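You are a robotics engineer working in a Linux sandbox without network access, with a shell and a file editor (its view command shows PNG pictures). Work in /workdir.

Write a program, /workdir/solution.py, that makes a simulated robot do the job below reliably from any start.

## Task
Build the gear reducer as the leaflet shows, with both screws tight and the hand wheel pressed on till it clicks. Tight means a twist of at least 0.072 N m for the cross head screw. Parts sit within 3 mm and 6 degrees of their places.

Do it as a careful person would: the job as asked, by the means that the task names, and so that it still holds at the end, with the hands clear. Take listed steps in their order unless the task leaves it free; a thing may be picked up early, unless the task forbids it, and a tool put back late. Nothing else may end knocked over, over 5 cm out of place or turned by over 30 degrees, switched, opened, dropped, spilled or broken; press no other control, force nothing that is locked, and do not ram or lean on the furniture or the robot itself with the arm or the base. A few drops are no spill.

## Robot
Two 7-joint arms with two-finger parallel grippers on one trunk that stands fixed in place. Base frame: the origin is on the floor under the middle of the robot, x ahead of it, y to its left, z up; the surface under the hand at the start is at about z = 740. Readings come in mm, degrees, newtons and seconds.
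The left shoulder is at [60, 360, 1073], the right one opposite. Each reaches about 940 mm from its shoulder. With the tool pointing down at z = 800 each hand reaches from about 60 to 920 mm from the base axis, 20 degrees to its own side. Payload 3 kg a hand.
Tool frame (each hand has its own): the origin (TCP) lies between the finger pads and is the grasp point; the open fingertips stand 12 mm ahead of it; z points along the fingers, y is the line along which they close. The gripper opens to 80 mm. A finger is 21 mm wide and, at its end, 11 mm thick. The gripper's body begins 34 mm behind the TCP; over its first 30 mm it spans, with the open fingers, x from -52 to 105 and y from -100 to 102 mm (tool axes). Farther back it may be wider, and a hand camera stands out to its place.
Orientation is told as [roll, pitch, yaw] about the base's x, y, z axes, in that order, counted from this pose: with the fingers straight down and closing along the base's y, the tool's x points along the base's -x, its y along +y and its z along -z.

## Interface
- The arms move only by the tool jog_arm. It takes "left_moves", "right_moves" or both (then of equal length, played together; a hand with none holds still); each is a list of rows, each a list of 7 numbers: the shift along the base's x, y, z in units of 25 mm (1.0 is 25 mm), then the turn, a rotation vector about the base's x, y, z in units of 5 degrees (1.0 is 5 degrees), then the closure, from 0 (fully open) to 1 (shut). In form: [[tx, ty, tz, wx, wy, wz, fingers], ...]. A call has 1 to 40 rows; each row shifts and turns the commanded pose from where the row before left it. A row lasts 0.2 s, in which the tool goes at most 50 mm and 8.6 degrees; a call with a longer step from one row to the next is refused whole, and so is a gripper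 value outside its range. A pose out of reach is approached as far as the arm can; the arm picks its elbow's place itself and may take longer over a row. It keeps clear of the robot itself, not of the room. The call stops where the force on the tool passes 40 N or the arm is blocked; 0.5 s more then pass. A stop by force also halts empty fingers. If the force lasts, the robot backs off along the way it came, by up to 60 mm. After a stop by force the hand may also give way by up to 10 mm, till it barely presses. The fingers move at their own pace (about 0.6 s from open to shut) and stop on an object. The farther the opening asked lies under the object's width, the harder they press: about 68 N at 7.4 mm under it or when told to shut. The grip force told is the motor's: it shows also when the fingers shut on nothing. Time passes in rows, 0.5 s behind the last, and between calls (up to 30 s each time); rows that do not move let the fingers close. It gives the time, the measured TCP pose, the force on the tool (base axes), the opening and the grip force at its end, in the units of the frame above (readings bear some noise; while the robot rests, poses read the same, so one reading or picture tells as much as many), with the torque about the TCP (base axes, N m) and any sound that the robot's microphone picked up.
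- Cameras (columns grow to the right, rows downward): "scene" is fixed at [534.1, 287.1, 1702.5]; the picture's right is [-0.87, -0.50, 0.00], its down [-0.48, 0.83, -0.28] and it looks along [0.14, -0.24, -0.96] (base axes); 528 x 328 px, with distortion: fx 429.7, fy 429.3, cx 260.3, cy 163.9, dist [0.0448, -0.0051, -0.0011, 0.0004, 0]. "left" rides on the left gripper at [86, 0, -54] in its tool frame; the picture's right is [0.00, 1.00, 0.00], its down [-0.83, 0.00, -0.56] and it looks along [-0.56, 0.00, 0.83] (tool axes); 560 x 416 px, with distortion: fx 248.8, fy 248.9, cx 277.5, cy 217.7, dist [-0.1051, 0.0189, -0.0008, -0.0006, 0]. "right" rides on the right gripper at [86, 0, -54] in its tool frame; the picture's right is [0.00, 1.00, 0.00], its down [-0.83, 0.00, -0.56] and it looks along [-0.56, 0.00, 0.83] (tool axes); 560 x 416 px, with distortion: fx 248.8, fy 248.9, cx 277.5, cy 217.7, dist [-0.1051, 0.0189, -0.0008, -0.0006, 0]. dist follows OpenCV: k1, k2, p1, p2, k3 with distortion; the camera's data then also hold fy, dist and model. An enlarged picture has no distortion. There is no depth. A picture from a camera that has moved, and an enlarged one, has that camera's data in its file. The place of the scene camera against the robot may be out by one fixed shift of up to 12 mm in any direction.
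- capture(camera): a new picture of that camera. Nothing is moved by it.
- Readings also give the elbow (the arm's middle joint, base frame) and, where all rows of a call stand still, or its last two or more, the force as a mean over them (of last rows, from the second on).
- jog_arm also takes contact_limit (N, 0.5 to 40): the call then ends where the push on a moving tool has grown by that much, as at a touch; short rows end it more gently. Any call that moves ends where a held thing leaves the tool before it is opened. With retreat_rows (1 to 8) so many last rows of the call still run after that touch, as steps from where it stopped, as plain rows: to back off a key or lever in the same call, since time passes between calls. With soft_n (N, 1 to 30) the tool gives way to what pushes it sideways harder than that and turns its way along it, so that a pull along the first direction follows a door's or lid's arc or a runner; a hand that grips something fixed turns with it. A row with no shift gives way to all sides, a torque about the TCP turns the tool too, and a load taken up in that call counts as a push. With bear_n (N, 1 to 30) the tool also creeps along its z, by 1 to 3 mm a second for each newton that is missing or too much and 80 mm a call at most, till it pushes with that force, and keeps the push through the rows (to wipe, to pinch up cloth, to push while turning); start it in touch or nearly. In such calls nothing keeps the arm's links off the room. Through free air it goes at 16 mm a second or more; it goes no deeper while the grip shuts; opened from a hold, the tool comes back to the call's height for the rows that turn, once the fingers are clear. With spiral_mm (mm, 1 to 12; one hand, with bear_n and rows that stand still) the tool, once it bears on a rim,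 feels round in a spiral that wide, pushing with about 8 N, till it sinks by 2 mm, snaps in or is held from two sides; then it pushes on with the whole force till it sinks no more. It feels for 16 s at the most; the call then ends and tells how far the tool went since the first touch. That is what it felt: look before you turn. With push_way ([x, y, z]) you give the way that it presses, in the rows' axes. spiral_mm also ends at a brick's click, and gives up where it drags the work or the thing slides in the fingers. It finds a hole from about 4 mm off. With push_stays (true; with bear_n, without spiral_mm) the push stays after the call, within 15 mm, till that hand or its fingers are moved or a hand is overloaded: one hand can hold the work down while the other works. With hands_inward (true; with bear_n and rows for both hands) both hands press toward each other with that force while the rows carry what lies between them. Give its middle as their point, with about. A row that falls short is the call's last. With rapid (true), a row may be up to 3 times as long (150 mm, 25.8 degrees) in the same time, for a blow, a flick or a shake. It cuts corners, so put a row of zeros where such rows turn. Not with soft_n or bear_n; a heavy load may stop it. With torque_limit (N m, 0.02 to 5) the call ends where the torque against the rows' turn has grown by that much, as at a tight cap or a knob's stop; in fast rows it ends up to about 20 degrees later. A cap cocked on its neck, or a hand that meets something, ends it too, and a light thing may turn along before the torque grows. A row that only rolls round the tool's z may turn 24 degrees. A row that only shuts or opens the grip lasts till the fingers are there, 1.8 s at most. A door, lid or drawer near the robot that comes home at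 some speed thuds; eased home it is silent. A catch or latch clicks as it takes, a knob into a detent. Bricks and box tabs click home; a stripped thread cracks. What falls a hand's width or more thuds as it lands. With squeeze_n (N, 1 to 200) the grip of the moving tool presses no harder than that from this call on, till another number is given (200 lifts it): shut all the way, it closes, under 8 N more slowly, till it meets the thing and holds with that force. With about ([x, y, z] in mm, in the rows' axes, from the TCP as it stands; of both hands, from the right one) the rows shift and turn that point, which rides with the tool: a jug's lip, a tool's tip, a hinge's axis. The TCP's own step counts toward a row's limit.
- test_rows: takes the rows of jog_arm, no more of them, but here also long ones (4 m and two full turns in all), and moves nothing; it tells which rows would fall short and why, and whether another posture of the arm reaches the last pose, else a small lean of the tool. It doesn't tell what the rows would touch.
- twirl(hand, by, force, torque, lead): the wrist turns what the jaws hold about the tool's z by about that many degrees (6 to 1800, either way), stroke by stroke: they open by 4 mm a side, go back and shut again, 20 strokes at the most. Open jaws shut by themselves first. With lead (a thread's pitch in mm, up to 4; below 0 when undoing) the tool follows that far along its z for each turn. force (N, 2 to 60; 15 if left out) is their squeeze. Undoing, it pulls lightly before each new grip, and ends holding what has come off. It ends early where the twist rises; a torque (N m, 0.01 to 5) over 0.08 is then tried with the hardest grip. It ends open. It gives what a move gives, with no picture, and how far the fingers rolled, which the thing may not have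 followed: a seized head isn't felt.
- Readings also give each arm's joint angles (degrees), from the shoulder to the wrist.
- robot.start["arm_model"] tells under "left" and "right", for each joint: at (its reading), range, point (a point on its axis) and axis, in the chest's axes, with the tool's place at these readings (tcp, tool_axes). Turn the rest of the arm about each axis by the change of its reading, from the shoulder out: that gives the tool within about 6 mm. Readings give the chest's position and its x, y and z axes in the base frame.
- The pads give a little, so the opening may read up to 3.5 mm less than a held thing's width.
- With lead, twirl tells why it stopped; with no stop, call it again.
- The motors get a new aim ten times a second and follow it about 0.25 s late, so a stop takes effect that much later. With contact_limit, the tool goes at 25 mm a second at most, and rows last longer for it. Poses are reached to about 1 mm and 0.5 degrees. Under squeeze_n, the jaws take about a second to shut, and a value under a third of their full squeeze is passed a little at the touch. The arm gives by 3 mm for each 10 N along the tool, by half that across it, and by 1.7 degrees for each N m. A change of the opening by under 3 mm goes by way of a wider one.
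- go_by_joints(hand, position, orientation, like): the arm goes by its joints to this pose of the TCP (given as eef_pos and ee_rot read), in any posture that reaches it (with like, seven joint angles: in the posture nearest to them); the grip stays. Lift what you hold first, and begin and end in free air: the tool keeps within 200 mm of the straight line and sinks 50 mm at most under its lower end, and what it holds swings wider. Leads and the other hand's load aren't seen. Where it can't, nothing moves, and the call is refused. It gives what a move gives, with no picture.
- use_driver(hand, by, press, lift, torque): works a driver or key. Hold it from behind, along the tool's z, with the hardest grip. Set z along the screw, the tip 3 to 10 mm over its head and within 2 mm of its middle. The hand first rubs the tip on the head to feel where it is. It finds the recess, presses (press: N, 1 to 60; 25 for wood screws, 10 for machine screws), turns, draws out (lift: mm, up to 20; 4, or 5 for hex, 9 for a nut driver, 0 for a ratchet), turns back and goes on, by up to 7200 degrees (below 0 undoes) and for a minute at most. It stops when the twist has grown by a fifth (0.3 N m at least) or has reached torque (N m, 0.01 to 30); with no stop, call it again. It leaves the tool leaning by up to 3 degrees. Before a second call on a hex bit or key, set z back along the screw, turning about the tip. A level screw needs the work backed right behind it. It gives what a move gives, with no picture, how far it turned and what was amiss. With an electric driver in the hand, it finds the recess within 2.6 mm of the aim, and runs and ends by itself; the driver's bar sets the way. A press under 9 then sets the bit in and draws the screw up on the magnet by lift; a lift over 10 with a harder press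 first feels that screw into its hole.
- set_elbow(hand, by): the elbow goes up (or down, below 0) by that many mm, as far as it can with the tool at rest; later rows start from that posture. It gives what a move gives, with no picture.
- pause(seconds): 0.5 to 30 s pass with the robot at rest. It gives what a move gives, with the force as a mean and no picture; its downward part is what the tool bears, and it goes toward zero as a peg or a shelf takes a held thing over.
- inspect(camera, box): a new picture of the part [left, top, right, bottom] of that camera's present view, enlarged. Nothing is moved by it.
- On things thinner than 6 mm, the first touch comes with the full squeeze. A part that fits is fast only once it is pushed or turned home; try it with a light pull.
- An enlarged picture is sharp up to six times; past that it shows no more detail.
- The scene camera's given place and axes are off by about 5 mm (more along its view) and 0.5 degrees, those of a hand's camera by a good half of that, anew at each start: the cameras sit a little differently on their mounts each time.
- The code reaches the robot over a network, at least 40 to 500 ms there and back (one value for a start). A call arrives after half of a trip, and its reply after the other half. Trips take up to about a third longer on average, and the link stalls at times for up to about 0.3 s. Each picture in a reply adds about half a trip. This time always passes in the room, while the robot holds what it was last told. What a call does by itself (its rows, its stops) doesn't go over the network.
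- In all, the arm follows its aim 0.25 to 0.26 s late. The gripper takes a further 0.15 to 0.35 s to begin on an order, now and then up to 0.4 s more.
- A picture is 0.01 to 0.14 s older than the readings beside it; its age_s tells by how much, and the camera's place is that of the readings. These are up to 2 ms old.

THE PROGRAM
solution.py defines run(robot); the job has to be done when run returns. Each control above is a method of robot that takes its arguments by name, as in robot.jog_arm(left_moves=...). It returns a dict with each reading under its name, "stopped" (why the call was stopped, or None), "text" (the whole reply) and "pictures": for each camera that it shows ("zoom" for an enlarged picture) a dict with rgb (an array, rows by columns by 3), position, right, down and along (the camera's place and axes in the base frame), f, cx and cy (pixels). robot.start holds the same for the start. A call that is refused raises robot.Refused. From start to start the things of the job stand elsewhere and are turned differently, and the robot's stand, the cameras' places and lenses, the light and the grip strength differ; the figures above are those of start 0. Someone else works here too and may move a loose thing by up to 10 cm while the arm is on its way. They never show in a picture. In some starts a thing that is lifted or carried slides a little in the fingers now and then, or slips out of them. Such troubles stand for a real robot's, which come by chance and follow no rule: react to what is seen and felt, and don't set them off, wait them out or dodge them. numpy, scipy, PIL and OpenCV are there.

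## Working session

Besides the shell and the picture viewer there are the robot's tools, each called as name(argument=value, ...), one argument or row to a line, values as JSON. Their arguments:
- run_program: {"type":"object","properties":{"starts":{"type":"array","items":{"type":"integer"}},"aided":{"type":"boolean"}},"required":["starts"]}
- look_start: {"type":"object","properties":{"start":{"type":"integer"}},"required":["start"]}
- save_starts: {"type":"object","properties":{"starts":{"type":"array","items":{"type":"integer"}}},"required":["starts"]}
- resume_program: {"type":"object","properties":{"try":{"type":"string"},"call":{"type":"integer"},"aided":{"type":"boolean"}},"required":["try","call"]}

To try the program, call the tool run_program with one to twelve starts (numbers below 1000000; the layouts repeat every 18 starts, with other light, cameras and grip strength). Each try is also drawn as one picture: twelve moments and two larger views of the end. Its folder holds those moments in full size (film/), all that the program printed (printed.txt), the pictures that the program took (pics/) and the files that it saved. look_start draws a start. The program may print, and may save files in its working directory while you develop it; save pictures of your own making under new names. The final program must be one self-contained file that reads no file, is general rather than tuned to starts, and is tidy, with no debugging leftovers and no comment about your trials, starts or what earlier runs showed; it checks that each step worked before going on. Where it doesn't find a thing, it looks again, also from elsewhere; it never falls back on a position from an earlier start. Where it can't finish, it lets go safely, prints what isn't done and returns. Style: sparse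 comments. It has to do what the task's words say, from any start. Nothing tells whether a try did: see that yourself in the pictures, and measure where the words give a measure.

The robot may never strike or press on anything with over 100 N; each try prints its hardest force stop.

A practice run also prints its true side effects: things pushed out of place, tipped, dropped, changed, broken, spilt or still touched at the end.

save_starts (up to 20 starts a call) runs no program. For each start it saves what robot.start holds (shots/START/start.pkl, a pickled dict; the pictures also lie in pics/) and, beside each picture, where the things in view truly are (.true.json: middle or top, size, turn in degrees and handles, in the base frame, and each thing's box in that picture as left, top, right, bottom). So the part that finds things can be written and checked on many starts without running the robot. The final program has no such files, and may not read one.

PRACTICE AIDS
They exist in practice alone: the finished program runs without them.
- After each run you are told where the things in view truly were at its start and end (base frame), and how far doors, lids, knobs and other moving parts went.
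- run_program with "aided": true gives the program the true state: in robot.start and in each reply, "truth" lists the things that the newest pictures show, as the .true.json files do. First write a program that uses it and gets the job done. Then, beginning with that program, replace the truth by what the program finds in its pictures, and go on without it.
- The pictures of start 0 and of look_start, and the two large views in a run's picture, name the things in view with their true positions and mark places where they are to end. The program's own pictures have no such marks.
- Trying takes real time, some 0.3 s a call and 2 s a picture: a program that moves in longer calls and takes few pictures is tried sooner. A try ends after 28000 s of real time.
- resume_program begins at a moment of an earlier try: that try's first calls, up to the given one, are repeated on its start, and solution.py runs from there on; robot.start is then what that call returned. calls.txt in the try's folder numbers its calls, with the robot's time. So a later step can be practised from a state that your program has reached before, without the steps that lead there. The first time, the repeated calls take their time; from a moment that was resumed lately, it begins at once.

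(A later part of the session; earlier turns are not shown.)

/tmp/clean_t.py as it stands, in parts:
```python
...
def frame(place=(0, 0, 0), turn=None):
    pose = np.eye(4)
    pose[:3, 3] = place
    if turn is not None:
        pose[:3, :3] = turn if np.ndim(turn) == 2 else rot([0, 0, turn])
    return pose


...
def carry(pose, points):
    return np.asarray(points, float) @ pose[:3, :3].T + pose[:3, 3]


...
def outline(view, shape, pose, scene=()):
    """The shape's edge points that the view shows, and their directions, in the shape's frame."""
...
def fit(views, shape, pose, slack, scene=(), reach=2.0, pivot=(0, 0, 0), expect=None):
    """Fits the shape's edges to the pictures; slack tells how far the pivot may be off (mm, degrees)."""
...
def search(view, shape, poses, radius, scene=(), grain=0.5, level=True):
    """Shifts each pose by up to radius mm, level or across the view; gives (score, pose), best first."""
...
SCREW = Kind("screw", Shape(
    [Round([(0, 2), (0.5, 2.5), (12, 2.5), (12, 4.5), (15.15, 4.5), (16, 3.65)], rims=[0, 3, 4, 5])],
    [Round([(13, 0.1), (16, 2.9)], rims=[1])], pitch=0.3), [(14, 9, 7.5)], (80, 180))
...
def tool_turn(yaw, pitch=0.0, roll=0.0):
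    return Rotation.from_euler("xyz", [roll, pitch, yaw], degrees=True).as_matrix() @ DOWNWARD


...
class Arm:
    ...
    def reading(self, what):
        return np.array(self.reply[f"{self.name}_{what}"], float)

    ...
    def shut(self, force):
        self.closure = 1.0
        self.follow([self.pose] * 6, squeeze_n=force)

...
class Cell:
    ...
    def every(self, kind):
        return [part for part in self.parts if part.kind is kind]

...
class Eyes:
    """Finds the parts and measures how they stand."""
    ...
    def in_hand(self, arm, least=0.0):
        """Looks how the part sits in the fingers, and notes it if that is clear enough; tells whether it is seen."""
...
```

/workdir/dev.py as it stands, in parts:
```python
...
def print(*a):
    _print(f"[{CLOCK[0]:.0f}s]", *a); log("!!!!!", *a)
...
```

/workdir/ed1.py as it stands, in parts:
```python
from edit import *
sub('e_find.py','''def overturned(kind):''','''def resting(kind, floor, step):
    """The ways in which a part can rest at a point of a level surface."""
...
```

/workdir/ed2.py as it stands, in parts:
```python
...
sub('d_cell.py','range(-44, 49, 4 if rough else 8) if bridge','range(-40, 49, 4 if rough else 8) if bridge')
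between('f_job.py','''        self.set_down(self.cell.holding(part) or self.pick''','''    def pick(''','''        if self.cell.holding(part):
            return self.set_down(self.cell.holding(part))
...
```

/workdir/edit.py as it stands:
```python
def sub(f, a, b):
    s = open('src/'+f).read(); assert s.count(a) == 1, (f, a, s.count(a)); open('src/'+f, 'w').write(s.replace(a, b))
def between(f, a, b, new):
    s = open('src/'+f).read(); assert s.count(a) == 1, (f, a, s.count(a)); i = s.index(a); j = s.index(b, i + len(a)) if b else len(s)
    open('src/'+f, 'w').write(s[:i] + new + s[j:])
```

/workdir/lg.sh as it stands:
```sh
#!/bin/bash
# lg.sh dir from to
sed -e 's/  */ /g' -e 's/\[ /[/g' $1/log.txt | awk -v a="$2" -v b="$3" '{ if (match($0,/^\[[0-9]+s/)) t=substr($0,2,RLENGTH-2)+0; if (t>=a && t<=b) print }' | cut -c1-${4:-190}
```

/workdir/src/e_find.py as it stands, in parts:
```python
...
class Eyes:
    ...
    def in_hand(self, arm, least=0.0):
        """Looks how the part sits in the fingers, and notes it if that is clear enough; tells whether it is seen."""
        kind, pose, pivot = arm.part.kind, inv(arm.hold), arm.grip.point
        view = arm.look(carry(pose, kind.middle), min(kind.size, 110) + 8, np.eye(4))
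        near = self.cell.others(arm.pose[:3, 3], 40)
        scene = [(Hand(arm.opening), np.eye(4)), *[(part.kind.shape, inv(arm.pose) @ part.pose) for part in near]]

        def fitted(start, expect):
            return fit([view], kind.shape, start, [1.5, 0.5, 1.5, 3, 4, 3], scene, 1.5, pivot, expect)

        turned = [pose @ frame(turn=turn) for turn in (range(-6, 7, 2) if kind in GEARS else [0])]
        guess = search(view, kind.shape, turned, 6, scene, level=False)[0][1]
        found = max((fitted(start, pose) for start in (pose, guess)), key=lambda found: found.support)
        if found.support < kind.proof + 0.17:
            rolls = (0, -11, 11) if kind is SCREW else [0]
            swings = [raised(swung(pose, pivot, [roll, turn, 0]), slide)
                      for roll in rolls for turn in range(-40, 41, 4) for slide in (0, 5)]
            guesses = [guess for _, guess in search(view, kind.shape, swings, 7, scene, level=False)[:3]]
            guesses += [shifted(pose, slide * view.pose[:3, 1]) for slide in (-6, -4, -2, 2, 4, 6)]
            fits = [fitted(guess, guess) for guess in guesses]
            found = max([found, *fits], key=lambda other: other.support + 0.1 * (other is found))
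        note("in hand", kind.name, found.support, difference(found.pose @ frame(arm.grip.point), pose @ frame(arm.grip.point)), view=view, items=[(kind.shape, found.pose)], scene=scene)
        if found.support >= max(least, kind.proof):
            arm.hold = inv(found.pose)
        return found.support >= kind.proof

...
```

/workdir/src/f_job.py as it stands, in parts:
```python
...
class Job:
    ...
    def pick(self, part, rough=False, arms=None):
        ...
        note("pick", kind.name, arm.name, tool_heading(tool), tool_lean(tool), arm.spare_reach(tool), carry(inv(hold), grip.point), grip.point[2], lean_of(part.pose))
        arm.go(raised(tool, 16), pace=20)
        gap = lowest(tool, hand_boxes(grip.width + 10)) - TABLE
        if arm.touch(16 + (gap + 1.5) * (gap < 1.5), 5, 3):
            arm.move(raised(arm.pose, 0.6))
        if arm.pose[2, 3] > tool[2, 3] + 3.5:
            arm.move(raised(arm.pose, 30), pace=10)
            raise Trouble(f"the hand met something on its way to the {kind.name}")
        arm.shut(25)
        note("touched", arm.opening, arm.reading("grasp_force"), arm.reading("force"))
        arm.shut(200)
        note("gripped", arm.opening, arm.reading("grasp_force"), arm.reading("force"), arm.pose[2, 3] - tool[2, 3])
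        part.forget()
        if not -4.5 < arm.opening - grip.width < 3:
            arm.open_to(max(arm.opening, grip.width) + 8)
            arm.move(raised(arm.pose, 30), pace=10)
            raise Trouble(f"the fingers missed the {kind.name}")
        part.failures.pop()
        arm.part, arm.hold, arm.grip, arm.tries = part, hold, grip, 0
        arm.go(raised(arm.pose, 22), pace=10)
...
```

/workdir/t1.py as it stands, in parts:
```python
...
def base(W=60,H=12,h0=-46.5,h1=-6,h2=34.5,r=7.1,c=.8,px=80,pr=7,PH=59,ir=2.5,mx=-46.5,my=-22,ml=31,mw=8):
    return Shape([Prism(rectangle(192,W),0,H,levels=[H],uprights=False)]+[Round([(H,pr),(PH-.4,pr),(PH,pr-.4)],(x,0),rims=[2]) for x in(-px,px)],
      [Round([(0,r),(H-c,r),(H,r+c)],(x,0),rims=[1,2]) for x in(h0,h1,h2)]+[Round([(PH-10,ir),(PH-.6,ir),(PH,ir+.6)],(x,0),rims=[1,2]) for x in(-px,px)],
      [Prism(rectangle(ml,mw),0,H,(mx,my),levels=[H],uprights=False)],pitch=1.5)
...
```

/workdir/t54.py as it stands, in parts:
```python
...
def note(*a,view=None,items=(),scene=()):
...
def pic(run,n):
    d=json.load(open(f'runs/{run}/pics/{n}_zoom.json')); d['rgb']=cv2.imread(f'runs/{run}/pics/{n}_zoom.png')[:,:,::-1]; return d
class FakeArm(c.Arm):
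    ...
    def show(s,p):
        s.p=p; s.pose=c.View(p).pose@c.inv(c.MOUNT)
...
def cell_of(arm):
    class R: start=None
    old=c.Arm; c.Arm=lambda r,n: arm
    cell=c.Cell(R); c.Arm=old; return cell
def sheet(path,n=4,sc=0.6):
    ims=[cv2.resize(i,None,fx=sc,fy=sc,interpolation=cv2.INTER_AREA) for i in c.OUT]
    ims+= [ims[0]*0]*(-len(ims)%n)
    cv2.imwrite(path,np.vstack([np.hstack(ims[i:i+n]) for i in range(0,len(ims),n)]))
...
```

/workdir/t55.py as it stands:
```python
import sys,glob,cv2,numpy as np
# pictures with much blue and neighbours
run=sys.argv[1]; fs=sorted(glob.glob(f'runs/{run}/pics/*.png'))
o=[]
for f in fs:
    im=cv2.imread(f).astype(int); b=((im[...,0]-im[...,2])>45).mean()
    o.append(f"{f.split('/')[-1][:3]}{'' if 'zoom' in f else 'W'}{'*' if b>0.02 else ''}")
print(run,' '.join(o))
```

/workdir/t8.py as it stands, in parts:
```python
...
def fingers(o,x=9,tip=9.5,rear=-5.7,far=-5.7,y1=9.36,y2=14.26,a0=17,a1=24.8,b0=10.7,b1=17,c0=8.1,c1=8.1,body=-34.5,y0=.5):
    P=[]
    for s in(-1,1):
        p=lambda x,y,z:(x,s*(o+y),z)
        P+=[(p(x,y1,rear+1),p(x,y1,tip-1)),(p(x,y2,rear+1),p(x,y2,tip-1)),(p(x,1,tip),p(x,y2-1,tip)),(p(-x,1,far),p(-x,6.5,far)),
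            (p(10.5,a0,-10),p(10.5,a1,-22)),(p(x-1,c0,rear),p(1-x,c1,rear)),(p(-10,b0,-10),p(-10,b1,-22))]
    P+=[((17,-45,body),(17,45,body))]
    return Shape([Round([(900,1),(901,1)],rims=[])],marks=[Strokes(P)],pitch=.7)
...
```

```bash
cd /workdir && cat t54.py | head -70; cat t53.py | head -40; python3 t55.py runs/043_start400 | tail -75 | head -50
```

```text
import json,sys,numpy as np,cv2,importlib.util,pickle
def load(p):
    sp=importlib.util.spec_from_file_location('c',p); c=importlib.util.module_from_spec(sp); sp.loader.exec_module(c); return c
import glob
src="".join(open(f).read() for f in sorted(glob.glob("src/[a-y]_*.py")))
src+='''
OUT=[]
def note(*a,view=None,items=(),scene=()):
    print('   ',*[round(x,2) if isinstance(x,float) else x for x in a])
    if view is not None:
        im=view.rgb.copy()
        for shape,pose in items:
            p,_=outline(view,shape,pose,scene)
            for u,v in view.project(carry(pose,p)): cv2.circle(im,(int(round(u*16)),int(round(v*16))),9,(255,0,255),-1,cv2.LINE_AA,4)
        cv2.putText(im,' '.join(str(round(x,2) if isinstance(x,float) else x) for x in a[:3]),(3,405),0,0.6,(255,255,0),2)
        OUT.append(im[:,:,::-1])
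def show_truth(*a,**k): pass
def keep_examine(*a,**k): pass
np.set_printoptions(precision=2,suppress=True,linewidth=200)
'''
open('/tmp/off.py','w').write(src); c=load('/tmp/off.py')
def pic(run,n):
    d=json.load(open(f'runs/{run}/pics/{n}_zoom.json')); d['rgb']=cv2.imread(f'runs/{run}/pics/{n}_zoom.png')[:,:,::-1]; return d
class FakeArm(c.Arm):
    def __init__(s): s.name='left'; s.side=1; s.mount=c.MOUNT; s.part=None; s.op=19.
    opening=property(lambda s:s.op)
    def show(s,p):
        s.p=p; s.pose=c.View(p).pose@c.inv(c.MOUNT)
    def look(s,point=None,size=None,pose=None): return c.View(s.p,(s.pose if pose is None else pose)@s.mount)
def cell_of(arm):
    class R: start=None
    old=c.Arm; c.Arm=lambda r,n: arm
    cell=c.Cell(R); c.Arm=old; return cell
def sheet(path,n=4,sc=0.6):
    ims=[cv2.resize(i,None,fx=sc,fy=sc,interpolation=cv2.INTER_AREA) for i in c.OUT]
    ims+= [ims[0]*0]*(-len(ims)%n)
    cv2.imwrite(path,np.vstack([np.hstack(ims[i:i+n]) for i in range(0,len(ims),n)]))
if __name__=='__main__':
    R='042_start527'; arm=FakeArm(); cell=cell_of(arm); eyes=c.Eyes(cell)
    cell.holder.pose=c.frame([839,318.5,740],-94)
    one,two=cell.every(c.SCREW)
    for n,s in ((284,one),(302,two)):
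        arm.show(pic(R,n))
        try: eyes.locate(arm,s)
        except c.Trouble as t: print(t)
    for n in (310,319):
        arm.show(pic(R,n)); arm.op=7.5; arm.part=two; arm.grip=c.SCREW.grips[0]; arm.hold=c.frame([0,0,14+7.5],c.tool_turn(0))
        print(eyes.in_hand(arm))
    arm.part=None; arm.op=15
    for p in cell.kit[:-1]:
        p.local,p.host=c.frame(p.seat.place),cell.base
    for n in (322,372,480,490,499,517,625):
        cell.base.pose=c.frame([659,80,740],-62)
        two.local=c.frame(two.seat.place-3*c.UP*(n>330))
        arm.show(pic(R,n))
        try: print(n,eyes.lift_of(arm,two,9 if n<330 else 6))
        except c.Trouble as t: print(t)
    sheet('/tmp/a.png')
import glob,re,collections,numpy as np
S=collections.defaultdict(list)
for f in sorted(glob.glob('runs/03[3-9]*/log.txt')+glob.glob('runs/04*/log.txt')):
    L=open(f).read().split('\n')
    for i,l in enumerate(L):
        m=re.search(r'n(\d+) (lift|locate|in hand) ([a-z ]+) ([\d.]+) ',l)
        if m:
            k=m.group(2)
            if k=='in hand' and 'landed' in L[i+1]: k='in hand after'
            if k=='locate' and 'glinting' in L[i-1]: k='locate loose'
            S[(k,m.group(3))].append((float(m.group(4)),f[5:-8].replace('_start',':')+':'+m.group(1)))
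for k,v in sorted(S.items()):
    v.sort(); print(k,len(v),np.percentile([x[0] for x in v],[10,50]).round(2),' '.join(f'{a}({b})' for a,b in v[:(9 if k[1]=='screw' else 3)]))
print(' '.join(f'{a}({b})' for a,b in S[('locate','screw')][:22]))
runs/043_start400 
```

```bash
cd /workdir && cat runs/04[23]_*/log.txt runs/03[5-9]_*/log.txt runs/04[01]_*/log.txt 2>/dev/null | grep "in hand" | python3 -c "
import sys,re,collections,numpy as np
d=collections.defaultdict(list)
for l in sys.stdin:
    m=re.search(r'in hand (.*?) ([0-9.]+) \[(.*)\]',l)
    if m: d[m[1]].append([float(m[2])]+[float(x) for x in m[3].split()])
for k,v in d.items():
    v=np.array(v); print(k,len(v),'support pct',np.percentile(v[:,0],[0,5,25,50]).round(2),'|y| top',np.sort(np.abs(v[:,2]))[-6:])
"
```

```text
bush 125 support pct [0.66 0.87 0.9  0.92] |y| top [0.09 0.09 0.12 0.12 0.12 0.13]
input shaft 48 support pct [0.31 0.58 0.73 0.76] |y| top [0.07 0.09 0.09 0.1  0.2  0.36]
short shaft 79 support pct [0.6  0.63 0.7  0.74] |y| top [0.06 0.06 0.06 0.07 0.07 0.12]
spacer 41 support pct [0.82 0.83 0.89 0.91] |y| top [0.08 0.08 0.08 0.11 0.11 0.12]
double gear 43 support pct [0.71 0.75 0.79 0.81] |y| top [0.05 0.07 0.07 0.11 0.11 0.12]
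pinion 45 support pct [0.3  0.78 0.83 0.86] |y| top [0.11 0.12 0.14 0.17 0.18 0.32]
output gear 41 support pct [0.72 0.76 0.8  0.83] |y| top [0.11 0.11 0.12 0.12 0.12 0.13]
bridge 81 support pct [0.84 0.86 0.9  0.92] |y| top [0.34 0.36 0.44 0.45 0.64 1.37]
screw 119 support pct [0.5  0.81 0.87 0.91] |y| top [0.17 0.18 0.48 0.56 2.4  6.61]
hand wheel 62 support pct [0.68 0.7  0.79 0.88] |y| top [0.08 0.09 0.09 0.1  0.13 0.13]
```

```bash
cd /workdir && ls runs/043_start400/pics | grep png | tr '\n' ' ' | cut -c1-3000; cat t55.py; grep -n "n11[0-7] " runs/043_start400/log.txt | cut -c1-120
```

```text
000_left.png 000_right.png 000_scene.png 003_zoom.png 007_zoom.png 011_right.png 012_zoom.png 013_zoom.png 014_zoom.png 015_zoom.png 017_zoom.png 018_zoom.png 019_zoom.png 020_zoom.png 023_right.png 027_left.png 028_zoom.png 031_left.png 033_left.png 034_zoom.png 039_right.png 040_zoom.png 044_zoom.png 055_zoom.png 056_zoom.png 062_zoom.png 066_zoom.png 069_zoom.png 079_zoom.png 080_zoom.png 085_zoom.png 088_zoom.png 091_zoom.png 101_zoom.png 102_zoom.png 106_zoom.png 110_zoom.png 112_zoom.png 122_zoom.png 123_zoom.png 135_zoom.png 145_left.png 147_zoom.png 149_zoom.png 152_zoom.png 154_zoom.png 157_zoom.png 170_left.png 172_zoom.png 174_zoom.png 177_zoom.png 179_zoom.png 182_zoom.png 184_zoom.png 186_zoom.png 195_zoom.png 196_zoom.png 201_zoom.png 204_zoom.png 205_zoom.png 207_zoom.png 216_zoom.png 217_zoom.png 221_zoom.png 224_zoom.png 225_zoom.png 228_zoom.png 236_zoom.png 237_zoom.png 242_zoom.png 245_zoom.png 246_zoom.png 249_zoom.png 258_zoom.png 259_zoom.png 264_zoom.png 268_zoom.png 270_zoom.png 279_zoom.png 280_zoom.png 285_zoom.png 288_zoom.png 291_zoom.png 295_left.png 297_zoom.png 299_zoom.png 303_zoom.png 311_zoom.png 312_zoom.png 313_zoom.png 324_zoom.png 327_zoom.png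 331_zoom.png 345_right.png 348_zoom.png 350_zoom.png 352_zoom.png 361_zoom.png 362_zoom.png 363_zoom.png 369_zoom.png 372_zoom.png 376_zoom.png 383_zoom.png 389_zoom.png 399_zoom.png 400_zoom.png 405_zoom.png 408_zoom.png 410_zoom.png 418_zoom.png 419_zoom.png 425_zoom.png 428_zoom.png 430_zoom.png 438_zoom.png 439_zoom.png 443_zoom.png 446_zoom.png 449_zoom.png 450_zoom.png 457_left.png 459_zoom.png 461_zoom.png 464_zoom.png 466_zoom.png 468_zoom.png 477_zoom.png 478_zoom.png 482_zoom.png 485_zoom.png 488_zoom.png 532_zoom.png 535_zoom.png 627_zoom.png 630_zoom.png 697_zoom.png 700_zoom.png 715_right.png 717_zoom.png 719_zoom.png 721_zoom.png 729_zoom.png 730_zoom.png 737_zoom.png 
import sys,glob,cv2,numpy as np
# pictures with much blue and neighbours
run=sys.argv[1]; fs=sorted(glob.glob(f'runs/{run}/pics/*.png'))
o=[]
for f in fs:
    im=cv2.imread(f).astype(int); b=((im[...,0]-im[...,2])>45).mean()
    o.append(f"{f.split('/')[-1][:3]}{'' if 'zoom' in f else 'W'}{'*' if b>0.02 else ''}")
print(run,' '.join(o))
277:[909s #372] n110 in hand screw 0.94 [ 0.65  0.02  0.24 -0.36  0.41 -0.  ]
279:[912s #375] n111 base 0.81 [ 1.92 -0.9   0.99 -0.52 -0.72  0.21]
280:[912s #375] n112 lift screw 0.75 0.00 [ 0.23 -0.1  -0.49  0.75  0.62  0.13]
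284:[918s #377] n113 locate screw 0.87 [ 0.11 -2.78  0.01  0.12  0.07  0.02]
288:[932s #385] n114 in hand screw 0.92 [ 0.77  0.06 -1.13 -0.71 -0.67 -0.01]
289:[932s #386] n115 base 0.80 [ 1.74  1.22 -0.16  0.59 -1.02 -0.61]
291:[940s #390] n116 in hand screw 1.00 [ 4.97 -6.61  8.37  0.35 41.6  -0.14]
294:[952s #393] n117 in hand screw 0.57 [ 0.14  2.4   8.05  0.84  5.29 -0.81]
```

```bash
cd /workdir && cp -r src src_bak9 && cat > t57.py <<'EOF'
from t54 import *
R='043_start400'; arm=FakeArm(); cell=cell_of(arm); eyes=c.Eyes(cell)
one,two=cell.every(c.SCREW)
for p in cell.kit[:-1]:
    if p.kind is not c.SCREW: p.local,p.host=c.frame(p.seat.place),cell.base
ofit=c.fit
def lfit(*a,**k):
    f=ofit(*a,**k); print('        fit',round(f.support,2),f.count); return f
c.fit=lfit
for n0,n1 in ((418,425),(438,443),(477,482)):
    arm.op=8.1; arm.part=two; arm.grip=c.SCREW.grips[0]; arm.hold=c.frame([0,0,14+7.5],c.tool_turn(0))
    cell.base.pose=c.frame([706,32,740],-88)
    for n in (n0,n1):
        arm.show(pic(R,n)); print(n,eyes.in_hand(arm,0.7*(n==n1)))
sheet('/tmp/a.png',3)
EOF
OMP_NUM_THREADS=1 python3 t57.py
```

```text
        fit 0.55 280
        fit 0.93 276
    in hand screw 0.93 [ 3.09  0.09  1.66  0.23 -0.56  0.  ]
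418 True
        fit 0.92 216
        fit 0.93 216
    in hand screw 0.93 [ 0.66  0.01  0.23 -0.2   0.46  0.  ]
425 True
        fit 0.45 277
        fit 0.91 276
    in hand screw 0.91 [ 3.09  0.09  1.5  -0.74 -0.57 -0.01]
438 True
        fit 0.81 215
        fit 0.81 215
        fit 0.0 0
        fit 0.0 0
        fit 0.0 0
        fit 0.6 199
        fit 0.64 196
        fit 0.67 237
        fit 0.42 253
        fit 0.38 237
        fit 0.34 225
    in hand screw 0.81 [ 0.26  0.   -0.44  0.37  0.84 -0.  ]
443 True
        fit 0.45 116
        fit 0.52 247
        fit 0.66 319
        fit 0.64 256
        fit 0.67 315
        fit 0.57 239
        fit 0.51 218
        fit 0.54 128
        fit 0.39 66
        fit 0.28 53
        fit 0.56 25
    in hand screw 0.67 [ 3.82 -0.35  5.12  1.96 37.96 -0.63]
477 True
        fit 0.0 0
        fit 0.0 0
        fit 0.0 0
        fit 0.0 0
        fit 0.0 0
        fit 0.0 0
        fit 0.0 0
        fit 0.0 0
        fit 0.0 0
        fit 0.14 29
        fit 0.0 0
    in hand screw 0.14 [-3.54 -0.02 -2.55 -0.06  0.25  0.05]
482 False
```

```bash
cd /workdir && ./lg.sh runs/043_start413 235 360 220 | grep -v suspect | head -70; for s in 400 401 405 407 409 411 413; do grep -E "touched|gripped" runs/043_start$s/log.txt | awk '{printf "%s/%s ", $4, $5} END {print ""}' | cut -c1-400; done
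```

```text
[236s #95] touched 18.70 23.5 [-0.3 -0.3 -0.1]
[238s #96] gripped 18.30 61.8 [0.2 0.3 0. ] -0.08
[243s #99] n033 in hand bush 0.90 [1.1 0.03 -1.01 0.13 0.26 0. ]
[243s #100] n034 base 0.82 [-0.56 -1.76 -0.03 -0.01 -0.04 0.36]
[248s #102] bear 5 [0.16 1.13 0.22 0.04 -0.17 -0.08] [1.1 1.1 3.1]
[250s #104] n035 in hand bush 0.92 [0.28 0.04 -0.21 -0.02 0.18 0. ]
[250s #104] landed [-1.28 0.65 0.42 0.09 0.14 -0.09]
[253s #107] n036 base 0.82 [0.54 0.45 0.1 0.08 -0.18 -0.18]
[253s #107] n037 lift bush 0.88 0.00 [-0.13 0.07 0.56 0.15 0.09 0.02]
 truth reducer base [701.0, 72.0, 769.0] foot/top [740.0, 799.0] yaw -63.0 tilt 0
 truth flanged bush [717.0, 41.0, 754.0] foot/top [745.0, 762.0] yaw -175.0 tilt 0
[253s #107] ===== fitting the input shaft
[260s #109] n038 locate input shaft 0.80 [-2.46 0.51 0.32 0.16 0.22 0.91]
[262s #110] pick input shaft left -55.76 [0. 0. 0.] 49.43 [0. 0. 4.] 44.00 0.00
[267s #113] touched 8.70 34.3 [0.6 1.2 -0.1]
[269s #114] gripped 8.70 34.4 [0.9 1.2 0.2] 0.03
[275s #117] n039 in hand input shaft 0.81 [-1.76 -0.04 -1.02 -0.14 1.37 2.4 ]
[275s #118] n040 base 0.83 [-0.04 -1.13 -1.48 -0.41 -0.18 -0.52]
[281s #120] bear 5 [-0.15 1.54 4.61 -0.09 -0.28 -0.18] [-0.5 1.6 3.4]
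[283s #121] bear 6 [-0.15 1.64 4.51 -0.1 -0.18 -0.28] [-0.9 1.9 5.5]
[285s #122] bear 10 [0.05 1.84 4.41 -0.18 -0.3 0.02] [0.8 0.5 10. ]
[287s #123] landed [-1.79 0.42 4.41 -0.23 0.04 0.11]
!!!!! Trying again: the input shaft did not go home.
[292s #126] n041 in hand input shaft 0.82 [-0.48 0.05 0.39 0.2 0.27 -2.69]
[292s #127] n042 base 0.86 [0.12 0.71 2.82 -0.62 0.01 0.46]
[297s #129] bear 5 [0.43 -0.2 0.08 0.03 -0.1 -0.14] [0.1 0.9 6. ]
[299s #131] n043 in hand input shaft 0.74 [0.18 0.01 -0.05 -0.04 0.51 -0.19]
[299s #131] landed [-0.23 -0.04 0.23 -0.13 0.44 0.05]
[303s #134] n044 base 0.87 [0.1 -0.4 0.06 -0.47 -0.06 -0.24]
[303s #134] n045 lift input shaft 0.84 0.00 [0.07 -0.1 -0.49 0. -0.38 -0.52]
 truth reducer base [701.0, 72.0, 769.0] foot/top [740.0, 799.0] yaw -63.0 tilt 0
 truth input shaft [679.0, 113.0, 789.0] foot/top [750.0, 828.0] yaw -73.0 tilt 1
[303s #135] n046 gauge input shaft 0.83 [0.3 -0.63 -0.29 -0.63 -0.65 -0.5 ] -73.46
[303s #135] ===== fitting the short shaft
[309s #137] n047 locate short shaft 0.81 [-2.58 0.2 0.45 -0.14 0.12 -0.96]
[311s #138] pick short shaft left -57.63 [-0. 0. 0.] 48.07 [0. 0. 9.] 42.00 0.00
[317s #141] touched 8.50 36.7 [0.5 0.5 0.4]
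[319s #142] gripped 8.50 36.6 [0.3 0.2 -0.8] 0.27
 at [815.1, 348.1, 845.7] [0.1, 0.0, -57.5] F [-0.2, -0.6, -0.4] T [0.0, 0.0, -0.01] 0.0
!!!!! Trying again: the short shaft slipped out of the fingers.
[337s #153] made out short shaft [(2.31, 0.55, 0), (1.83, 0.54, 180)]
[337s #153] n048 examine 2 short shaft 0.55 [817. 349.1 775.24] 0.11
[337s #153] n049 examine 2 short shaft 0.55 [817. 349.1 775.24] 0.11
 truth [([816.0, 350.0, 774.0], -89.0, 0), ([818.0, 307.0, 774.0], -87.0, 0)]
19.10/19.9 18.50/68.3 19.00/20.4 18.30/58.1 19.10/20.5 18.60/68.4 9.00/41.9 8.80/67.9 10.20/25.6 9.60/62.8 10.00/33.1 9.80/64.6 9.20/25.9 9.20/25.3 9.50/23.5 9.00/67.9 17.90/20.2 17.50/64.7 18.00/21.2 17.30/66.2 18.20/20.4 17.80/64.4 17.80/20.2 17.00/65.8 17.90/19.7 16.90/65.0 25.90/20.6 25.40/65.6 25.80/20.5 25.30/64.8 8.20/24.2 8.20/24.4 8.10/27.7 8.10/28.3 8.10/21.4 8.10/21.1 29.40/20.0 28.60/6
18.80/19.8 18.50/57.8 19.00/20.9 18.20/59.9 18.90/20.7 18.50/67.7 8.80/41.7 8.80/41.6 9.00/23.9 9.00/24.0 9.50/22.5 8.80/67.9 17.70/20.3 17.30/66.4 17.50/20.4 17.10/67.5 17.50/20.4 17.20/66.7 17.60/20.6 16.80/64.5 25.60/20.8 25.20/64.6 7.80/24.8 7.80/25.0 8.00/24.9 8.00/24.0 8.00/27.8 8.00/27.9 29.20/20.0 28.70/64.2 
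18.80/22.5 18.20/64.1 18.80/23.3 18.40/64.6 18.70/22.7 18.20/64.0 8.60/36.7 8.60/36.3 9.90/31.5 9.40/61.1 10.00/31.6 9.80/60.6 9.00/37.1 9.00/36.3 8.90/38.5 8.90/64.3 17.90/22.2 17.60/64.2 17.50/22.7 17.20/64.1 17.70/23.3 17.40/63.9 17.90/20.9 16.90/64.1 25.30/25.7 25.00/61.1 7.50/46.0 7.50/46.0 8.10/24.5 7.40/64.3 29.10/23.6 28.50/61.7 29.00/23.9 28.60/61.7 
18.70/20.8 18.20/60.5 18.60/20.2 18.50/60.1 18.80/19.9 18.20/59.5 9.20/41.9 8.80/67.6 9.00/23.4 8.50/68.4 9.40/26.0 8.70/67.3 17.80/20.5 17.10/64.9 17.30/21.2 16.70/68.0 0.00/10.4 0.00/10.0 18.50/20.4 18.00/68.6 17.80/20.6 17.10/66.1 17.80/19.9 17.20/66.1 17.60/20.5 17.30/64.6 25.90/20.4 25.30/65.4 8.00/23.9 8.00/24.3 7.90/21.0 7.90/20.7 8.00/33.6 8.00/33.4 8.10/31.4 8.10/31.8 28.80/20.7 28.30/65.
18.90/19.7 18.30/57.6 18.70/20.5 18.20/57.5 18.70/20.4 18.40/60.1 18.50/20.2 18.30/60.3 8.90/43.5 8.90/43.7 9.20/25.3 8.90/68.3 9.30/24.8 8.60/68.2 17.70/19.8 17.30/66.4 17.70/20.4 17.10/67.7 17.60/20.6 17.30/67.3 17.90/20.5 17.20/66.3 17.80/20.5 17.10/64.6 25.40/21.4 25.30/64.9 7.90/24.7 7.90/24.6 8.10/28.1 8.10/29.1 29.40/19.8 28.60/64.8 
26.30/20.7 25.70/64.7 18.90/20.8 18.40/57.5 18.90/20.5 18.50/68.5 18.90/21.1 18.50/58.2 8.60/42.7 8.60/43.2 9.00/23.7 9.00/24.5 9.40/22.5 8.90/67.7 17.90/20.4 17.60/64.3 17.90/20.2 17.10/66.0 17.40/19.7 17.00/67.5 17.40/20.6 16.90/66.6 17.50/20.3 17.20/65.0 25.80/20.4 25.40/64.4 7.90/24.6 7.90/24.8 7.80/24.5 7.80/24.3 8.10/29.0 8.10/28.2 28.60/20.4 28.50/64.1 
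26.10/23.3 25.70/59.6 18.80/23.3 18.60/61.8 18.90/22.0 18.30/61.8 18.70/23.5 18.30/61.8 8.70/34.3 8.70/34.4 8.50/36.7 8.50/36.6 8.70/37.6 8.70/37.7 9.20/35.9 9.00/62.6 17.90/22.3 17.40/61.7 17.60/22.4 17.10/61.9 17.60/21.7 17.20/62.4 17.70/20.8 17.00/61.9 25.50/21.8 25.10/60.0 7.80/42.6 7.80/43.4 7.90/24.3 7.40/62.0 29.20/23.3 28.40/58.8 28.70/23.2 28.00/59.0 
```

```bash
cd /workdir && python3 - <<'EOF'
from edit import sub
sub('e_find.py','''        def fitted(start, expect):
            return fit([view], kind.shape, start, [1.5, 0.5, 1.5, 3, 4, 3], scene, 1.5, pivot, expect)
''','''        shown = len(outline(view, kind.shape, pose, scene)[0])

        def fitted(start, expect):
            found = fit([view], kind.shape, start, [1.5, 0.5, 1.5, 3, 4, 3], scene, 1.5, pivot, expect)
            # A few edges prove little, and the part can't have left the gap between the fingers.
            found.support *= min(1, 1.6 * found.count / (shown + 1)) * (abs(carry(found.pose, pivot)[1]) < 2.5)
            return found
''')
sub('e_find.py','''for part in near]]

        shown''','''for part in near]]
        shown''')
sub('f_job.py','''        arm.shut(25)
        note("touched", arm.opening, arm.reading("grasp_force"), arm.reading("force"))
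        arm.shut(200)
''','''        arm.shut(60)
''')
EOF
OMP_NUM_THREADS=1 python3 t57.py | grep -v "   fit"; OMP_NUM_THREADS=1 python3 t54.py | grep -A1 "in hand"; grep -n "grip.point\|class Grip" -A0 src/*.py | head -20; sed -n '/class Grip/,/^class Kind/p' src/b_parts.py
```

```text
    in hand screw 0.93 [ 3.09  0.09  1.66  0.23 -0.56  0.  ]
418 True
    in hand screw 0.93 [ 0.66  0.01  0.23 -0.2   0.46  0.  ]
425 True
    in hand screw 0.91 [ 3.09  0.09  1.5  -0.74 -0.57 -0.01]
438 True
    in hand screw 0.81 [ 0.26  0.   -0.44  0.37  0.84 -0.  ]
443 True
    in hand screw 0.67 [ 3.82 -0.35  5.12  1.96 37.96 -0.63]
477 True
    in hand screw 0.14 [-3.54 -0.02 -2.55 -0.06  0.25  0.05]
482 False
    in hand screw 0.48 [-3.2  -2.1  -2.77 -1.21 -5.07 -0.05]
False
    in hand screw 0.42 [-4.99 -1.94 -2.61 -0.53  8.51  0.04]
False
src/b_parts.py:41:class Grip:
--
src/d_cell.py:323:            tool = frame(grip.point + [offset, 0, 0] - turn @ [side, 0, ahead], turn)
--
src/e_find.py:427:        kind, pose, pivot = arm.part.kind, inv(arm.hold), arm.grip.point
--
src/e_find.py:450:        note("in hand", kind.name, found.support, difference(found.pose @ frame(arm.grip.point), pose @ frame(arm.grip.point)), view=view, items=[(kind.shape, found.pose)], scene=scene)
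--
src/f_job.py:153:        note("pick", kind.name, arm.name, tool_heading(tool), tool_lean(tool), arm.spare_reach(tool), carry(inv(hold), grip.point), grip.point[2], lean_of(part.pose))
class Grip:
    """A place on a part's axis for the pads: its height, its width, and how far ahead of the TCP it best lies."""

    def __init__(self, height, width, ahead):
        self.point, self.width, self.ahead = np.array([0.0, 0.0, height]), width, ahead


class Kind:
```

```bash
cd /workdir && cat src/d_cell.py
```

```text
# ---------------------------------------------------------------- the work place

WORK_AREA = np.array([[540.0, -564.0], [1100.0, 660.0]])
GRID = np.stack(np.meshgrid(*[np.arange(low, high, 4.0) for low, high in WORK_AREA.T], indexing="ij"), -1)


class Cell:
    """What is known of the table, and how the hands get about on it."""

    def __init__(self, robot):
        self.arms = [Arm(robot, "left"), Arm(robot, "right")]
        self.base, self.holder = Part(BASE), Part(HOLDER)
        bushes = [Part(BUSH, seat=Seat(x, PLATE - 9, 9)) for x in AXLES]
        shafts = [Part(kind, frame([slot, 0, 4]), self.holder, Seat(x, FLANGE_TOP - 12, 12))
                  for kind, slot, x in zip((INPUT_SHAFT, SHORT_SHAFT, SHORT_SHAFT), HOLDER_SLOTS, AXLES)]
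        keyed = range(0, 360, 60)
        double = Part(DOUBLE_GEAR, seat=Seat(AXLES[1], FLANGE_TOP, 48, keyed, shafts[1]))
        spacer = Part(SPACER, seat=Seat(AXLES[2], FLANGE_TOP, 48, drop=3))
        pinion = Part(PINION, seat=Seat(AXLES[0], FLANGE_TOP, 66, keyed, shafts[0], (double, (26, 0.5), (14, 0))))
        output = Part(OUTPUT_GEAR, seat=Seat(AXLES[2], FLANGE_TOP + SPACER.height, 35, keyed, shafts[2],
                                             (double, (14, 0), (26, 0.5))))
        bridge = Part(BRIDGE, seat=Seat(0, POST_TOP, 29, [0]))
        screws = [Part(SCREW, frame([slot, 0, 9]), self.holder, Seat(x, POST_TOP - 1, 9, drop=1.5))
                  for slot, x in zip(HOLDER_SLOTS[3:], POSTS)]
        wheel = Part(WHEEL, seat=Seat(AXLES[0], FLANGE_TOP + 52, 14))
        self.kit = [*bushes, *shafts, spacer, double, pinion, output, bridge, *screws, wheel]
        self.parts = [self.base, self.holder, *sorted(self.kit, key=lambda part: -part.kind.size)]
        self.floor_plan = np.zeros(GRID.shape[:2], int)
        self.clutter = np.zeros((0, 3))

    def every(self, kind):
        return [part for part in self.parts if part.kind is kind]

    def holding(self, part):
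        return next((arm for arm in self.arms if arm.part is part), None)

    def handier(self, point):
        """The arm that reaches the point with ease; if both do, the one that is at work."""
        pose = frame(point, DOWNWARD)
        return max(self.arms, key=lambda arm: min(arm.spare_reach(pose), 60) + arm.pose[0, 3] / 100)

    def group(self, host, without=()):
        """The part with all that rides on it, as one shape."""
        riders = [(part.kind.shape, part.local) for part in self.parts if part.host is host and part not in without]
        return Group([(host.kind.shape, np.eye(4)), *riders]) if riders else host.kind.shape

    def others(self, point, radius, without=()):
        return [part for part in self.parts if part.known and part not in without
                and norm((part.middle - point)[:2]) < radius + part.kind.size / 2]

    def cloud(self, point, radius, without=()):
        clouds = [carry(part.pose, part.kind.cloud) for part in self.others(point, radius, without)]
        cloud = np.concatenate([self.clutter, *clouds])
        return cloud[np.hypot(*(cloud - point)[:, :2].T) < radius]

    def bears(self, part, pose):
        """Whether the table or another part would bear the part in that pose."""
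        points = carry(pose, part.kind.cloud)
        gaps = [cKDTree(carry(other.pose, other.kind.cloud)).query(points)[0].min()
                for other in self.others(pose[:3, 3], part.kind.size, [part])]
        return min([points[:, 2].min() - TABLE, *gaps]) < 7

    def skyline(self, more=()):
        """A tree of the points that stand high over the table."""
        cloud = np.concatenate([self.cloud(GRID[0, 0] @ np.eye(2, 3), np.inf), *more])
        return cKDTree(cloud[cloud[:, 2] > TABLE + 25][::6])

    def scene(self, arm, point, without=()):
        """What may hide things near the point from that hand's camera."""
        near = [(part.kind.shape, part.pose) for part in self.others(point, 60, without)]
        held = [(arm.part.kind.shape, arm.pose @ inv(arm.hold))] if arm.loaded else []
        return [(Hand(arm.opening), arm.pose), *held, *near]

    def park(self, arm):
        goal = frame([430, 450 * arm.side, 960], tool_turn(0))
        if norm(difference(goal, arm.pose)[:3]) > 20:
            self.fly(arm, goal)

    def travel(self, arm, goal):
        self.park(self.arms[self.arms[0] is arm])
        self.fly(arm, goal)

    def fly(self, arm, goal):
        """Up, across at the lowest height that clears everything, and down."""
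        boxes = hand_boxes(max(arm.opening, 80 * (1 - arm.closure)))
        if arm.loaded:
            load = carry(inv(arm.hold), arm.part.kind.cloud)
            boxes = np.concatenate([boxes, [[load.min(0), load.max(0)]]])
        start = arm.pose
        way = difference(goal, start)
        cloud = self.cloud(start[:3, 3] + way[:3] / 2, norm(way[:2]) / 2 + 170)
        floor = TABLE + (42 if norm(way[:2]) > 25 or norm(way[3:]) > 20 else 0)
        best = (-np.inf, [])
        for height in min(start[2, 3], goal[2, 3]) + np.arange(0, 170, 10):
            ends = [raised(pose, max(0, height - pose[2, 3])) for pose in (start, goal)]
            path = [ends[0], *arm.line(*ends, pace=12, ease=False)]
            room = min(min(clearance(pose, boxes, cloud), lowest(pose, boxes) - floor + 12) for pose in path)
            if room > best[0] + 1:
                best = (room, ends)
            if room > 12:
                break
        if best[0] < 1:
            raise Trouble(f"there is no free way for the {arm.name} hand")
        stops = [start, *best[1], goal]
        arm.go(*[b for a, b in zip(stops, stops[1:]) if norm(difference(a, b)) > 0.01])

    @staticmethod
    def crowding(tool, opening, cloud, target):
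        """How awkward a pose of the hand is for the room round it and for the camera's view of the target."""
        boxes = hand_boxes(opening)
        floor = lowest(tool, boxes)
        cloud = cloud[cloud[:, 2] > floor - 0.8]
        gap = clearance(tool, boxes, cloud) if floor > TABLE else 0
        if gap < 1.5 or any(clearance(raised(tool, lift), boxes, cloud, 1.5) < 1.5 for lift in (12, 28)):
            return np.inf
        way = carry(tool, MOUNT[:3, 3]) + 20 * UP - target
        along = (cloud - target) @ way / norm(way)
        aside = np.square(cloud[along > 14] - target).sum(1) - along[along > 14] ** 2
        return 20 / gap + (15 - np.sqrt(np.abs(aside).min(initial=225))) / 4

    def plan(self, part, rough=False, arms=None, pose=None, foresee=False):
        """A good (cost, arm, hold, grip) for taking the part to its seat, or roughly, only to set it down.
        With foresee, the gear train is counted as if it stood already."""
        kind, arms, pose = part.kind, arms or self.arms, part.pose if pose is None else pose
        seat = raised(self.base.pose @ part.seat.local, part.seat.drop)
        earlier = self.kit[:self.kit.index(part)] if foresee else []
        train = [carry(self.base.pose @ other.seat.local, other.kind.cloud) for other in earlier]
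        here = np.concatenate([self.cloud(carry(pose, kind.middle), 200, [part]), *train])
        there = self.cloud(seat[:3, 3], 200, [part])
        grips, penalties, pitches, styles = hold_styles(kind, rough)
        spins, misfits = map(np.array, zip(*kind.spins.items()))
        tools = pose @ np.array([frame(turn=spin) for spin in spins])[:, None] @ styles
        leans = np.abs(np.degrees(np.arcsin(np.clip(tools[..., 2, :2], -1, 1))))
        costs = penalties + misfits[:, None] + part.doubt(tools) + leans[..., 1] / 2 + leans[..., 1] ** 2 / 40
        costs += np.maximum(leans[..., 0], abs(pitches) * (not rough)) / 3
        costs[lowest(tools, hand_boxes(20)) < TABLE + 0.1] = np.inf
        tall = self.skyline(train)
        costs = np.array([costs + arm.strain(tools, tall) + abs(arm.twist(tools) - arm.twist(arm.pose)) / 200
                          for arm in arms])

        @functools.cache
        def crowding_there(style, spin):
            goal = seat @ frame(turn=spin) @ styles[style]
            return self.crowding(goal, grips[style].width + 6, there, carry(seat, kind.middle)) + part.doubt(goal)

        @functools.cache
        def arrivals(arm, style, spins):
            goals = seat @ np.array([frame(turn=spin) for spin in spins]) @ styles[style]
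            ends = [strain + (strain < np.inf and crowding_there(style, spin))
                    for strain, spin in zip(arm.strain(goals, tall), spins)]
            return np.array(ends), arm.twist(goals)

        best = (np.inf, None, None, None)
        for number, turn, style in zip(*np.unravel_index(np.argsort(costs, axis=None), costs.shape)):
            cost, arm, spin, tool = costs[number, turn, style], arms[number], spins[turn], tools[turn, style]
            if cost + 2.6 >= 0.8 * best[0]:
                break
            if rough:
                cost += 1.3
            else:
                ends, twists = arrivals(arm, style, tuple(sorted((spin + turn) % 360 for turn in part.seat.turns)))
                cost += (ends + abs(twists - arm.twist(tool)) / 200).min()
            if cost + 1.3 < best[0]:
                cost += self.crowding(tool, grips[style].width + 10, here, carry(pose, grips[style].point))
                if cost < best[0]:
                    best = (cost, arm, frame(turn=spin) @ styles[style], grips[style])
        return best

    def awkwardness(self, arm, part, hold, grip, goals):
        """What it costs the hand to bring the part, held so, to each of these poses."""
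        cloud, tools = self.cloud(goals[0][:3, 3], 200, [part]), np.array(goals) @ hold
        costs = arm.strain(tools, self.skyline()) + part.doubt(tools)
        costs += abs(arm.twist(tools) - arm.twist(arm.pose)) / 200
        for i in np.flatnonzero(costs < np.inf):
            costs[i] += self.crowding(tools[i], grip.width + 6, cloud, carry(goals[i], part.kind.middle))
        return costs

    def landings(self, arm, part, hold, grip, near):
        """Some (cost, pose) for the part, held so, on free places of the table and as upright as can be."""
        kind, yaw = part.kind, yaw_of(self.base.pose)
        things = cKDTree(np.r_[self.cloud(near, 2000, [part])[:, :2], GRID[self.floor_plan <= 0]])
        base = cKDTree(carry(self.base.pose, BASE.cloud)[:, :2])

        def cramped(points):
            room = things.query(points[..., :2])[0].min(-1)
            spare = np.minimum(room, base.query(points[..., :2])[0].min(-1) - 50)
            return np.where(room > 8, np.maximum(0, 70 - spare) ** 2 / 150, np.inf)

        points = GRID[::5, ::5].reshape(-1, 2)
        penalty = (cramped(points[:, None] + polar(np.linspace(-1, 1, 7) * kind.radius, yaw))
                   + np.abs(points[:, 0] - 660) / 14 + np.linalg.norm(points - near[:2], axis=1) / 80
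                   + np.maximum(0, np.linalg.norm(points - arm.shoulder[:2], axis=1) - 720) / 5)
        spots = []
        for i in np.argsort(penalty)[:400]:
            if len(spots) < 10 and all(norm(points[i] - points[other]) > 50 for other in spots):
                spots.append(i)
        headings = np.arange(-45, 46, 15) if kind is BRIDGE else np.arange(0, 360, 15)
        releases, found = sorted(zip(*release_poses(kind, hold, grip)), key=first)[:12], []
        for i in spots:
            spot, best = frame([*points[i], TABLE], yaw), (np.inf, None)
            for cost, pose in releases:
                if cost + penalty[i] + 2 >= best[0]:
                    break
                goals = np.array([spot @ frame(turn=heading) @ pose for heading in headings])
                costs = cost + penalty[i] + self.awkwardness(arm, part, hold, grip, goals)
                costs += cramped(np.array([carry(goal, kind.cloud[::len(kind.cloud) // 40]) for goal in goals])) / 2
                # A lying part whose top points away could not be taken from that side.
                costs += 12 * np.maximum(0, goals[:, :2, 2] @ polar(1, arm.bearing(spot)))
                costs += (kind is BRIDGE) * abs(headings) / 10
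                best = min(best, (costs.min(), goals[np.argmin(costs)]), key=first)
            found += [best] * int(best[0] < np.inf)
        return sorted(found, key=first)

    def touches(self, part):
        """Some (cost, arm, pose, opening) for pinching a part anyhow, or for bearing on its top with shut fingers."""
        own, cloud, tall = carry(part.pose, part.kind.cloud), self.cloud(part.middle, 200, [part]), self.skyline()
        floor, top = own[:, 2].min(), own[:, 2].max()
        crest, found = own[own[:, 2] > top - 1.5].mean(0), []
        styles = itertools.product(range(0, 360, 15), range(-42, 43, 14), (True, False), (0, 1, -1))
        for heading, pitch, pinch, aside in styles:
            turn = tool_turn(heading, pitch)
            span = (own - part.middle) @ turn[:, 1]
            if pinch:
                opening, level = round(np.ptp(span) + 10), max(floor + 1.6, part.middle[2] - 8)
                spot = part.middle + turn @ [4 * aside, (span.min() + span.max()) / 2, 0]
            else:
                opening, level = 0, top
                spot = crest + aside * part.kind.size / 4 * part.pose[:3, 0 if part.kind is BRIDGE else 2]
            if opening > 76 or (pinch and part.kind in (BRIDGE, *SHAFTS)):
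                continue
            tool = frame(spot - turn @ [np.clip(-turn[2, 0] * (14 if pinch else 99), -9, 9), 0, 12], turn)
            tool = raised(tool, level - lowest(tool, hand_boxes(opening)[:6]))
            strain, arm = min(((arm.strain(tool, tall), arm) for arm in self.arms), key=first)
            if strain < np.inf and (not pinch or clearance(tool, hand_boxes(opening), own, 1) == 1):
                cost = strain + abs(pitch) / 7 + 3 * abs(aside) + 15 * (not pinch) + part.doubt(tool)
                found.append((cost + self.crowding(tool, opening, cloud, spot), arm, tool, opening))
        return sorted((touch for touch in found if touch[0] < np.inf), key=first)

    def way_out(self, part):
        """For a part that no hold fits: one of the touches, and a level shift that leads to where a hold does."""
        own, cloud, tall = carry(part.pose, part.kind.cloud), self.cloud(part.middle, 330, [part]), self.skyline()
        floor, own = own[:, 2].min(), own[::1 + len(own) // 80, :2]
        things = cKDTree(np.r_[cloud[:, :2], GRID[self.floor_plan <= 0]])
        walls = cKDTree(cloud[cloud[:, 2] > floor + 2, :2])
        shifts = np.array([[*polar(length, way), 0] for length in (40, 70, 100, 130) for way in range(0, 360, 15)])
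        ends, shares = part.middle + shifts, np.linspace(0, 1, 12)
        room = things.query(own + shifts[:, None, :2])[0]
        costs = (np.maximum(0, 25 - room).mean(1) + np.maximum(0, 130 - tall.query(ends + 40 * UP)[0]) / 8
                 + np.abs(ends[:, 0] - 680) / 20 + np.linalg.norm(shifts, axis=1) / 30)
        touches, found = self.touches(part)[:40], []
        for shift in (shifts[i] for i in np.argsort(costs) if room[i].min() > 3 and ends[i, 0] > 575):
            rubs = (walls.query(own + shares[:, None, None] * shift[:2])[0] < 2).sum(1)
            for cost, arm, tool, opening in touches:
                end = shifted(tool, shift + (TABLE - floor) * UP)
                path = [end] if opening else [shifted(tool, share * shift) for share in shares]
                if ((opening or rubs.max() <= rubs[0] + 1) and arm.strain(end, tall) < np.inf
                        and all(clearance(pose, hand_boxes(opening), cloud, 1.5) == 1.5 for pose in path)):
                    ahead = self.plan(part, True, pose=shifted(part.pose, end[:3, 3] - tool[:3, 3]))[0]
                    found.append((cost + min(ahead, 150) + len(found), arm, tool, opening, end[:3, 3] - tool[:3, 3]))
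                    break
            if len(found) == 8:
                break
        if not found:
            part.forget()
            raise Trouble(f"there is no way to take the {part.kind.name}")
        return min(found, key=first)[1:]


def lying(kind, turns):
    """The poses of a part that touches level ground at the origin when it is turned so."""
    poses = np.tile(np.eye(4), (len(turns), 1, 1))
    poses[:, :3, :3] = turns
    poses[:, :3, 3] = -np.c_[(turns @ kind.middle)[:, :2], (turns[:, 2] @ kind.cloud.T).min(1)]
    return poses


def settled(kind, pose, upright=7):
    """A part's pose without the small errors that resting on the table rules out."""
    turn = pose[:3, :3]
    if carry(pose, kind.cloud)[:, 2].min() > TABLE + 3:
        return swung(pose, kind.middle, rotvec(turn_between(pose[:3, 2], UP))) if lean_of(pose) < 1.5 else pose
    if lean_of(pose) < upright:
        turn = rot([0, 0, yaw_of(pose)])
    elif kind is not BRIDGE:
        turn = turn @ rot([0, 0, wrap(np.degrees(np.arctan2(pose[2, 1], pose[2, 0])), 360 / len(kind.spins))])
    return shifted(lying(kind, turn[None])[0], [*carry(pose, kind.middle)[:2], TABLE])


def release_poses(kind, hold, grip):
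    """Costs and poses for letting a part, held so, go on level ground; it is to come to rest upright if it can."""
    stands, lean = 0 in kind.rests, tool_lean(hold)
    tilts = np.arange(0 if stands else -90, 181, 3)
    rests = kind.rests[np.abs(abs(tilts[:, None]) - kind.rests).argmin(1)]
    poses = lying(kind, rot(-np.outer(tilts, unit(lean) if norm(lean) > 4 else hold[:3, 1])))
    tools, fall = raised(poses @ hold, TABLE), abs(abs(tilts) - rests)
    free = (lowest(tools, hand_boxes(grip.width + 6)) > TABLE + 0.1) & wrist_clear(tools)
    free &= fall <= (24 if stands else 45)
    return (fall / 2 + (rests - kind.rests[0]) / 1.5)[free], poses[free]


@functools.cache
def hold_styles(kind, rough):
    """Ways to hold a part, but for the spin about its axis: grips, penalties, pitches and tool poses in the
    part's frame. Rough ones only serve to set it down, and are the worse the less upright they can do so."""
    bridge, stands = kind is BRIDGE, 0 in kind.rests
    rolls = [0] if not rough else range(-24, 25, 2) if bridge else range(-12, 13, 6)
    offsets = [0] if not bridge else range(-80, 81, 20) if rough else (0, 18, -18, 36, -36)
    steepest = 176 if rough else 56 if stands else 80
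    pitches = range(-40, 49, 4 if rough else 8) if bridge else range(-steepest, steepest + 1, 8)
    found = []
    for grip in kind.grips[:1] if stands and not rough else kind.grips:
        depths = sorted({grip.ahead, *[depth for depth in (6, 7.5, 9, 10.5) if depth > grip.ahead]})
        sides = [0] if bridge else (0, 3, -3, 6, -6)
        for pitch, roll, offset, ahead, side in itertools.product(pitches, rolls, offsets, depths, sides):
            contact = ahead + grip.width / 2 * np.sin(np.radians(abs(roll)))
            if (roll and (side or contact > 12.5 or abs(pitch) > 50)) or (side and not pitch):
                continue
            penalty = abs(offset) / 8 + abs(side) / 3 + (ahead - grip.ahead) / 3 + 3 * max(0, contact - 9.8)
            penalty += 6 * (grip is not kind.grips[0])
            turn = rot([roll, 0, 0]) @ tool_turn(0, pitch)
            tool = frame(grip.point + [offset, 0, 0] - turn @ [side, 0, ahead], turn)
            if rough:
                penalty += release_poses(kind, tool, grip)[0].min(initial=np.inf) * 0.75
            if penalty < np.inf and clearance(tool, hand_boxes(grip.width + 5), kind.cloud, 0.5) == 0.5:
                found.append((grip, penalty, pitch, tool))
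    grips, *columns = zip(*found)
    return grips, *map(np.array, columns)
```

```bash
cd /workdir && python3 strip.py && cp solution.py clean_v3.py && python3 -m py_compile solution.py && grep -n "note(\|show_truth\|# dev\|keep_examine" solution.py | head
```

```text
unused in lines {'eye', 'hollow'}
unused in lines {'eye', 'hollow'}
2112 lines
```

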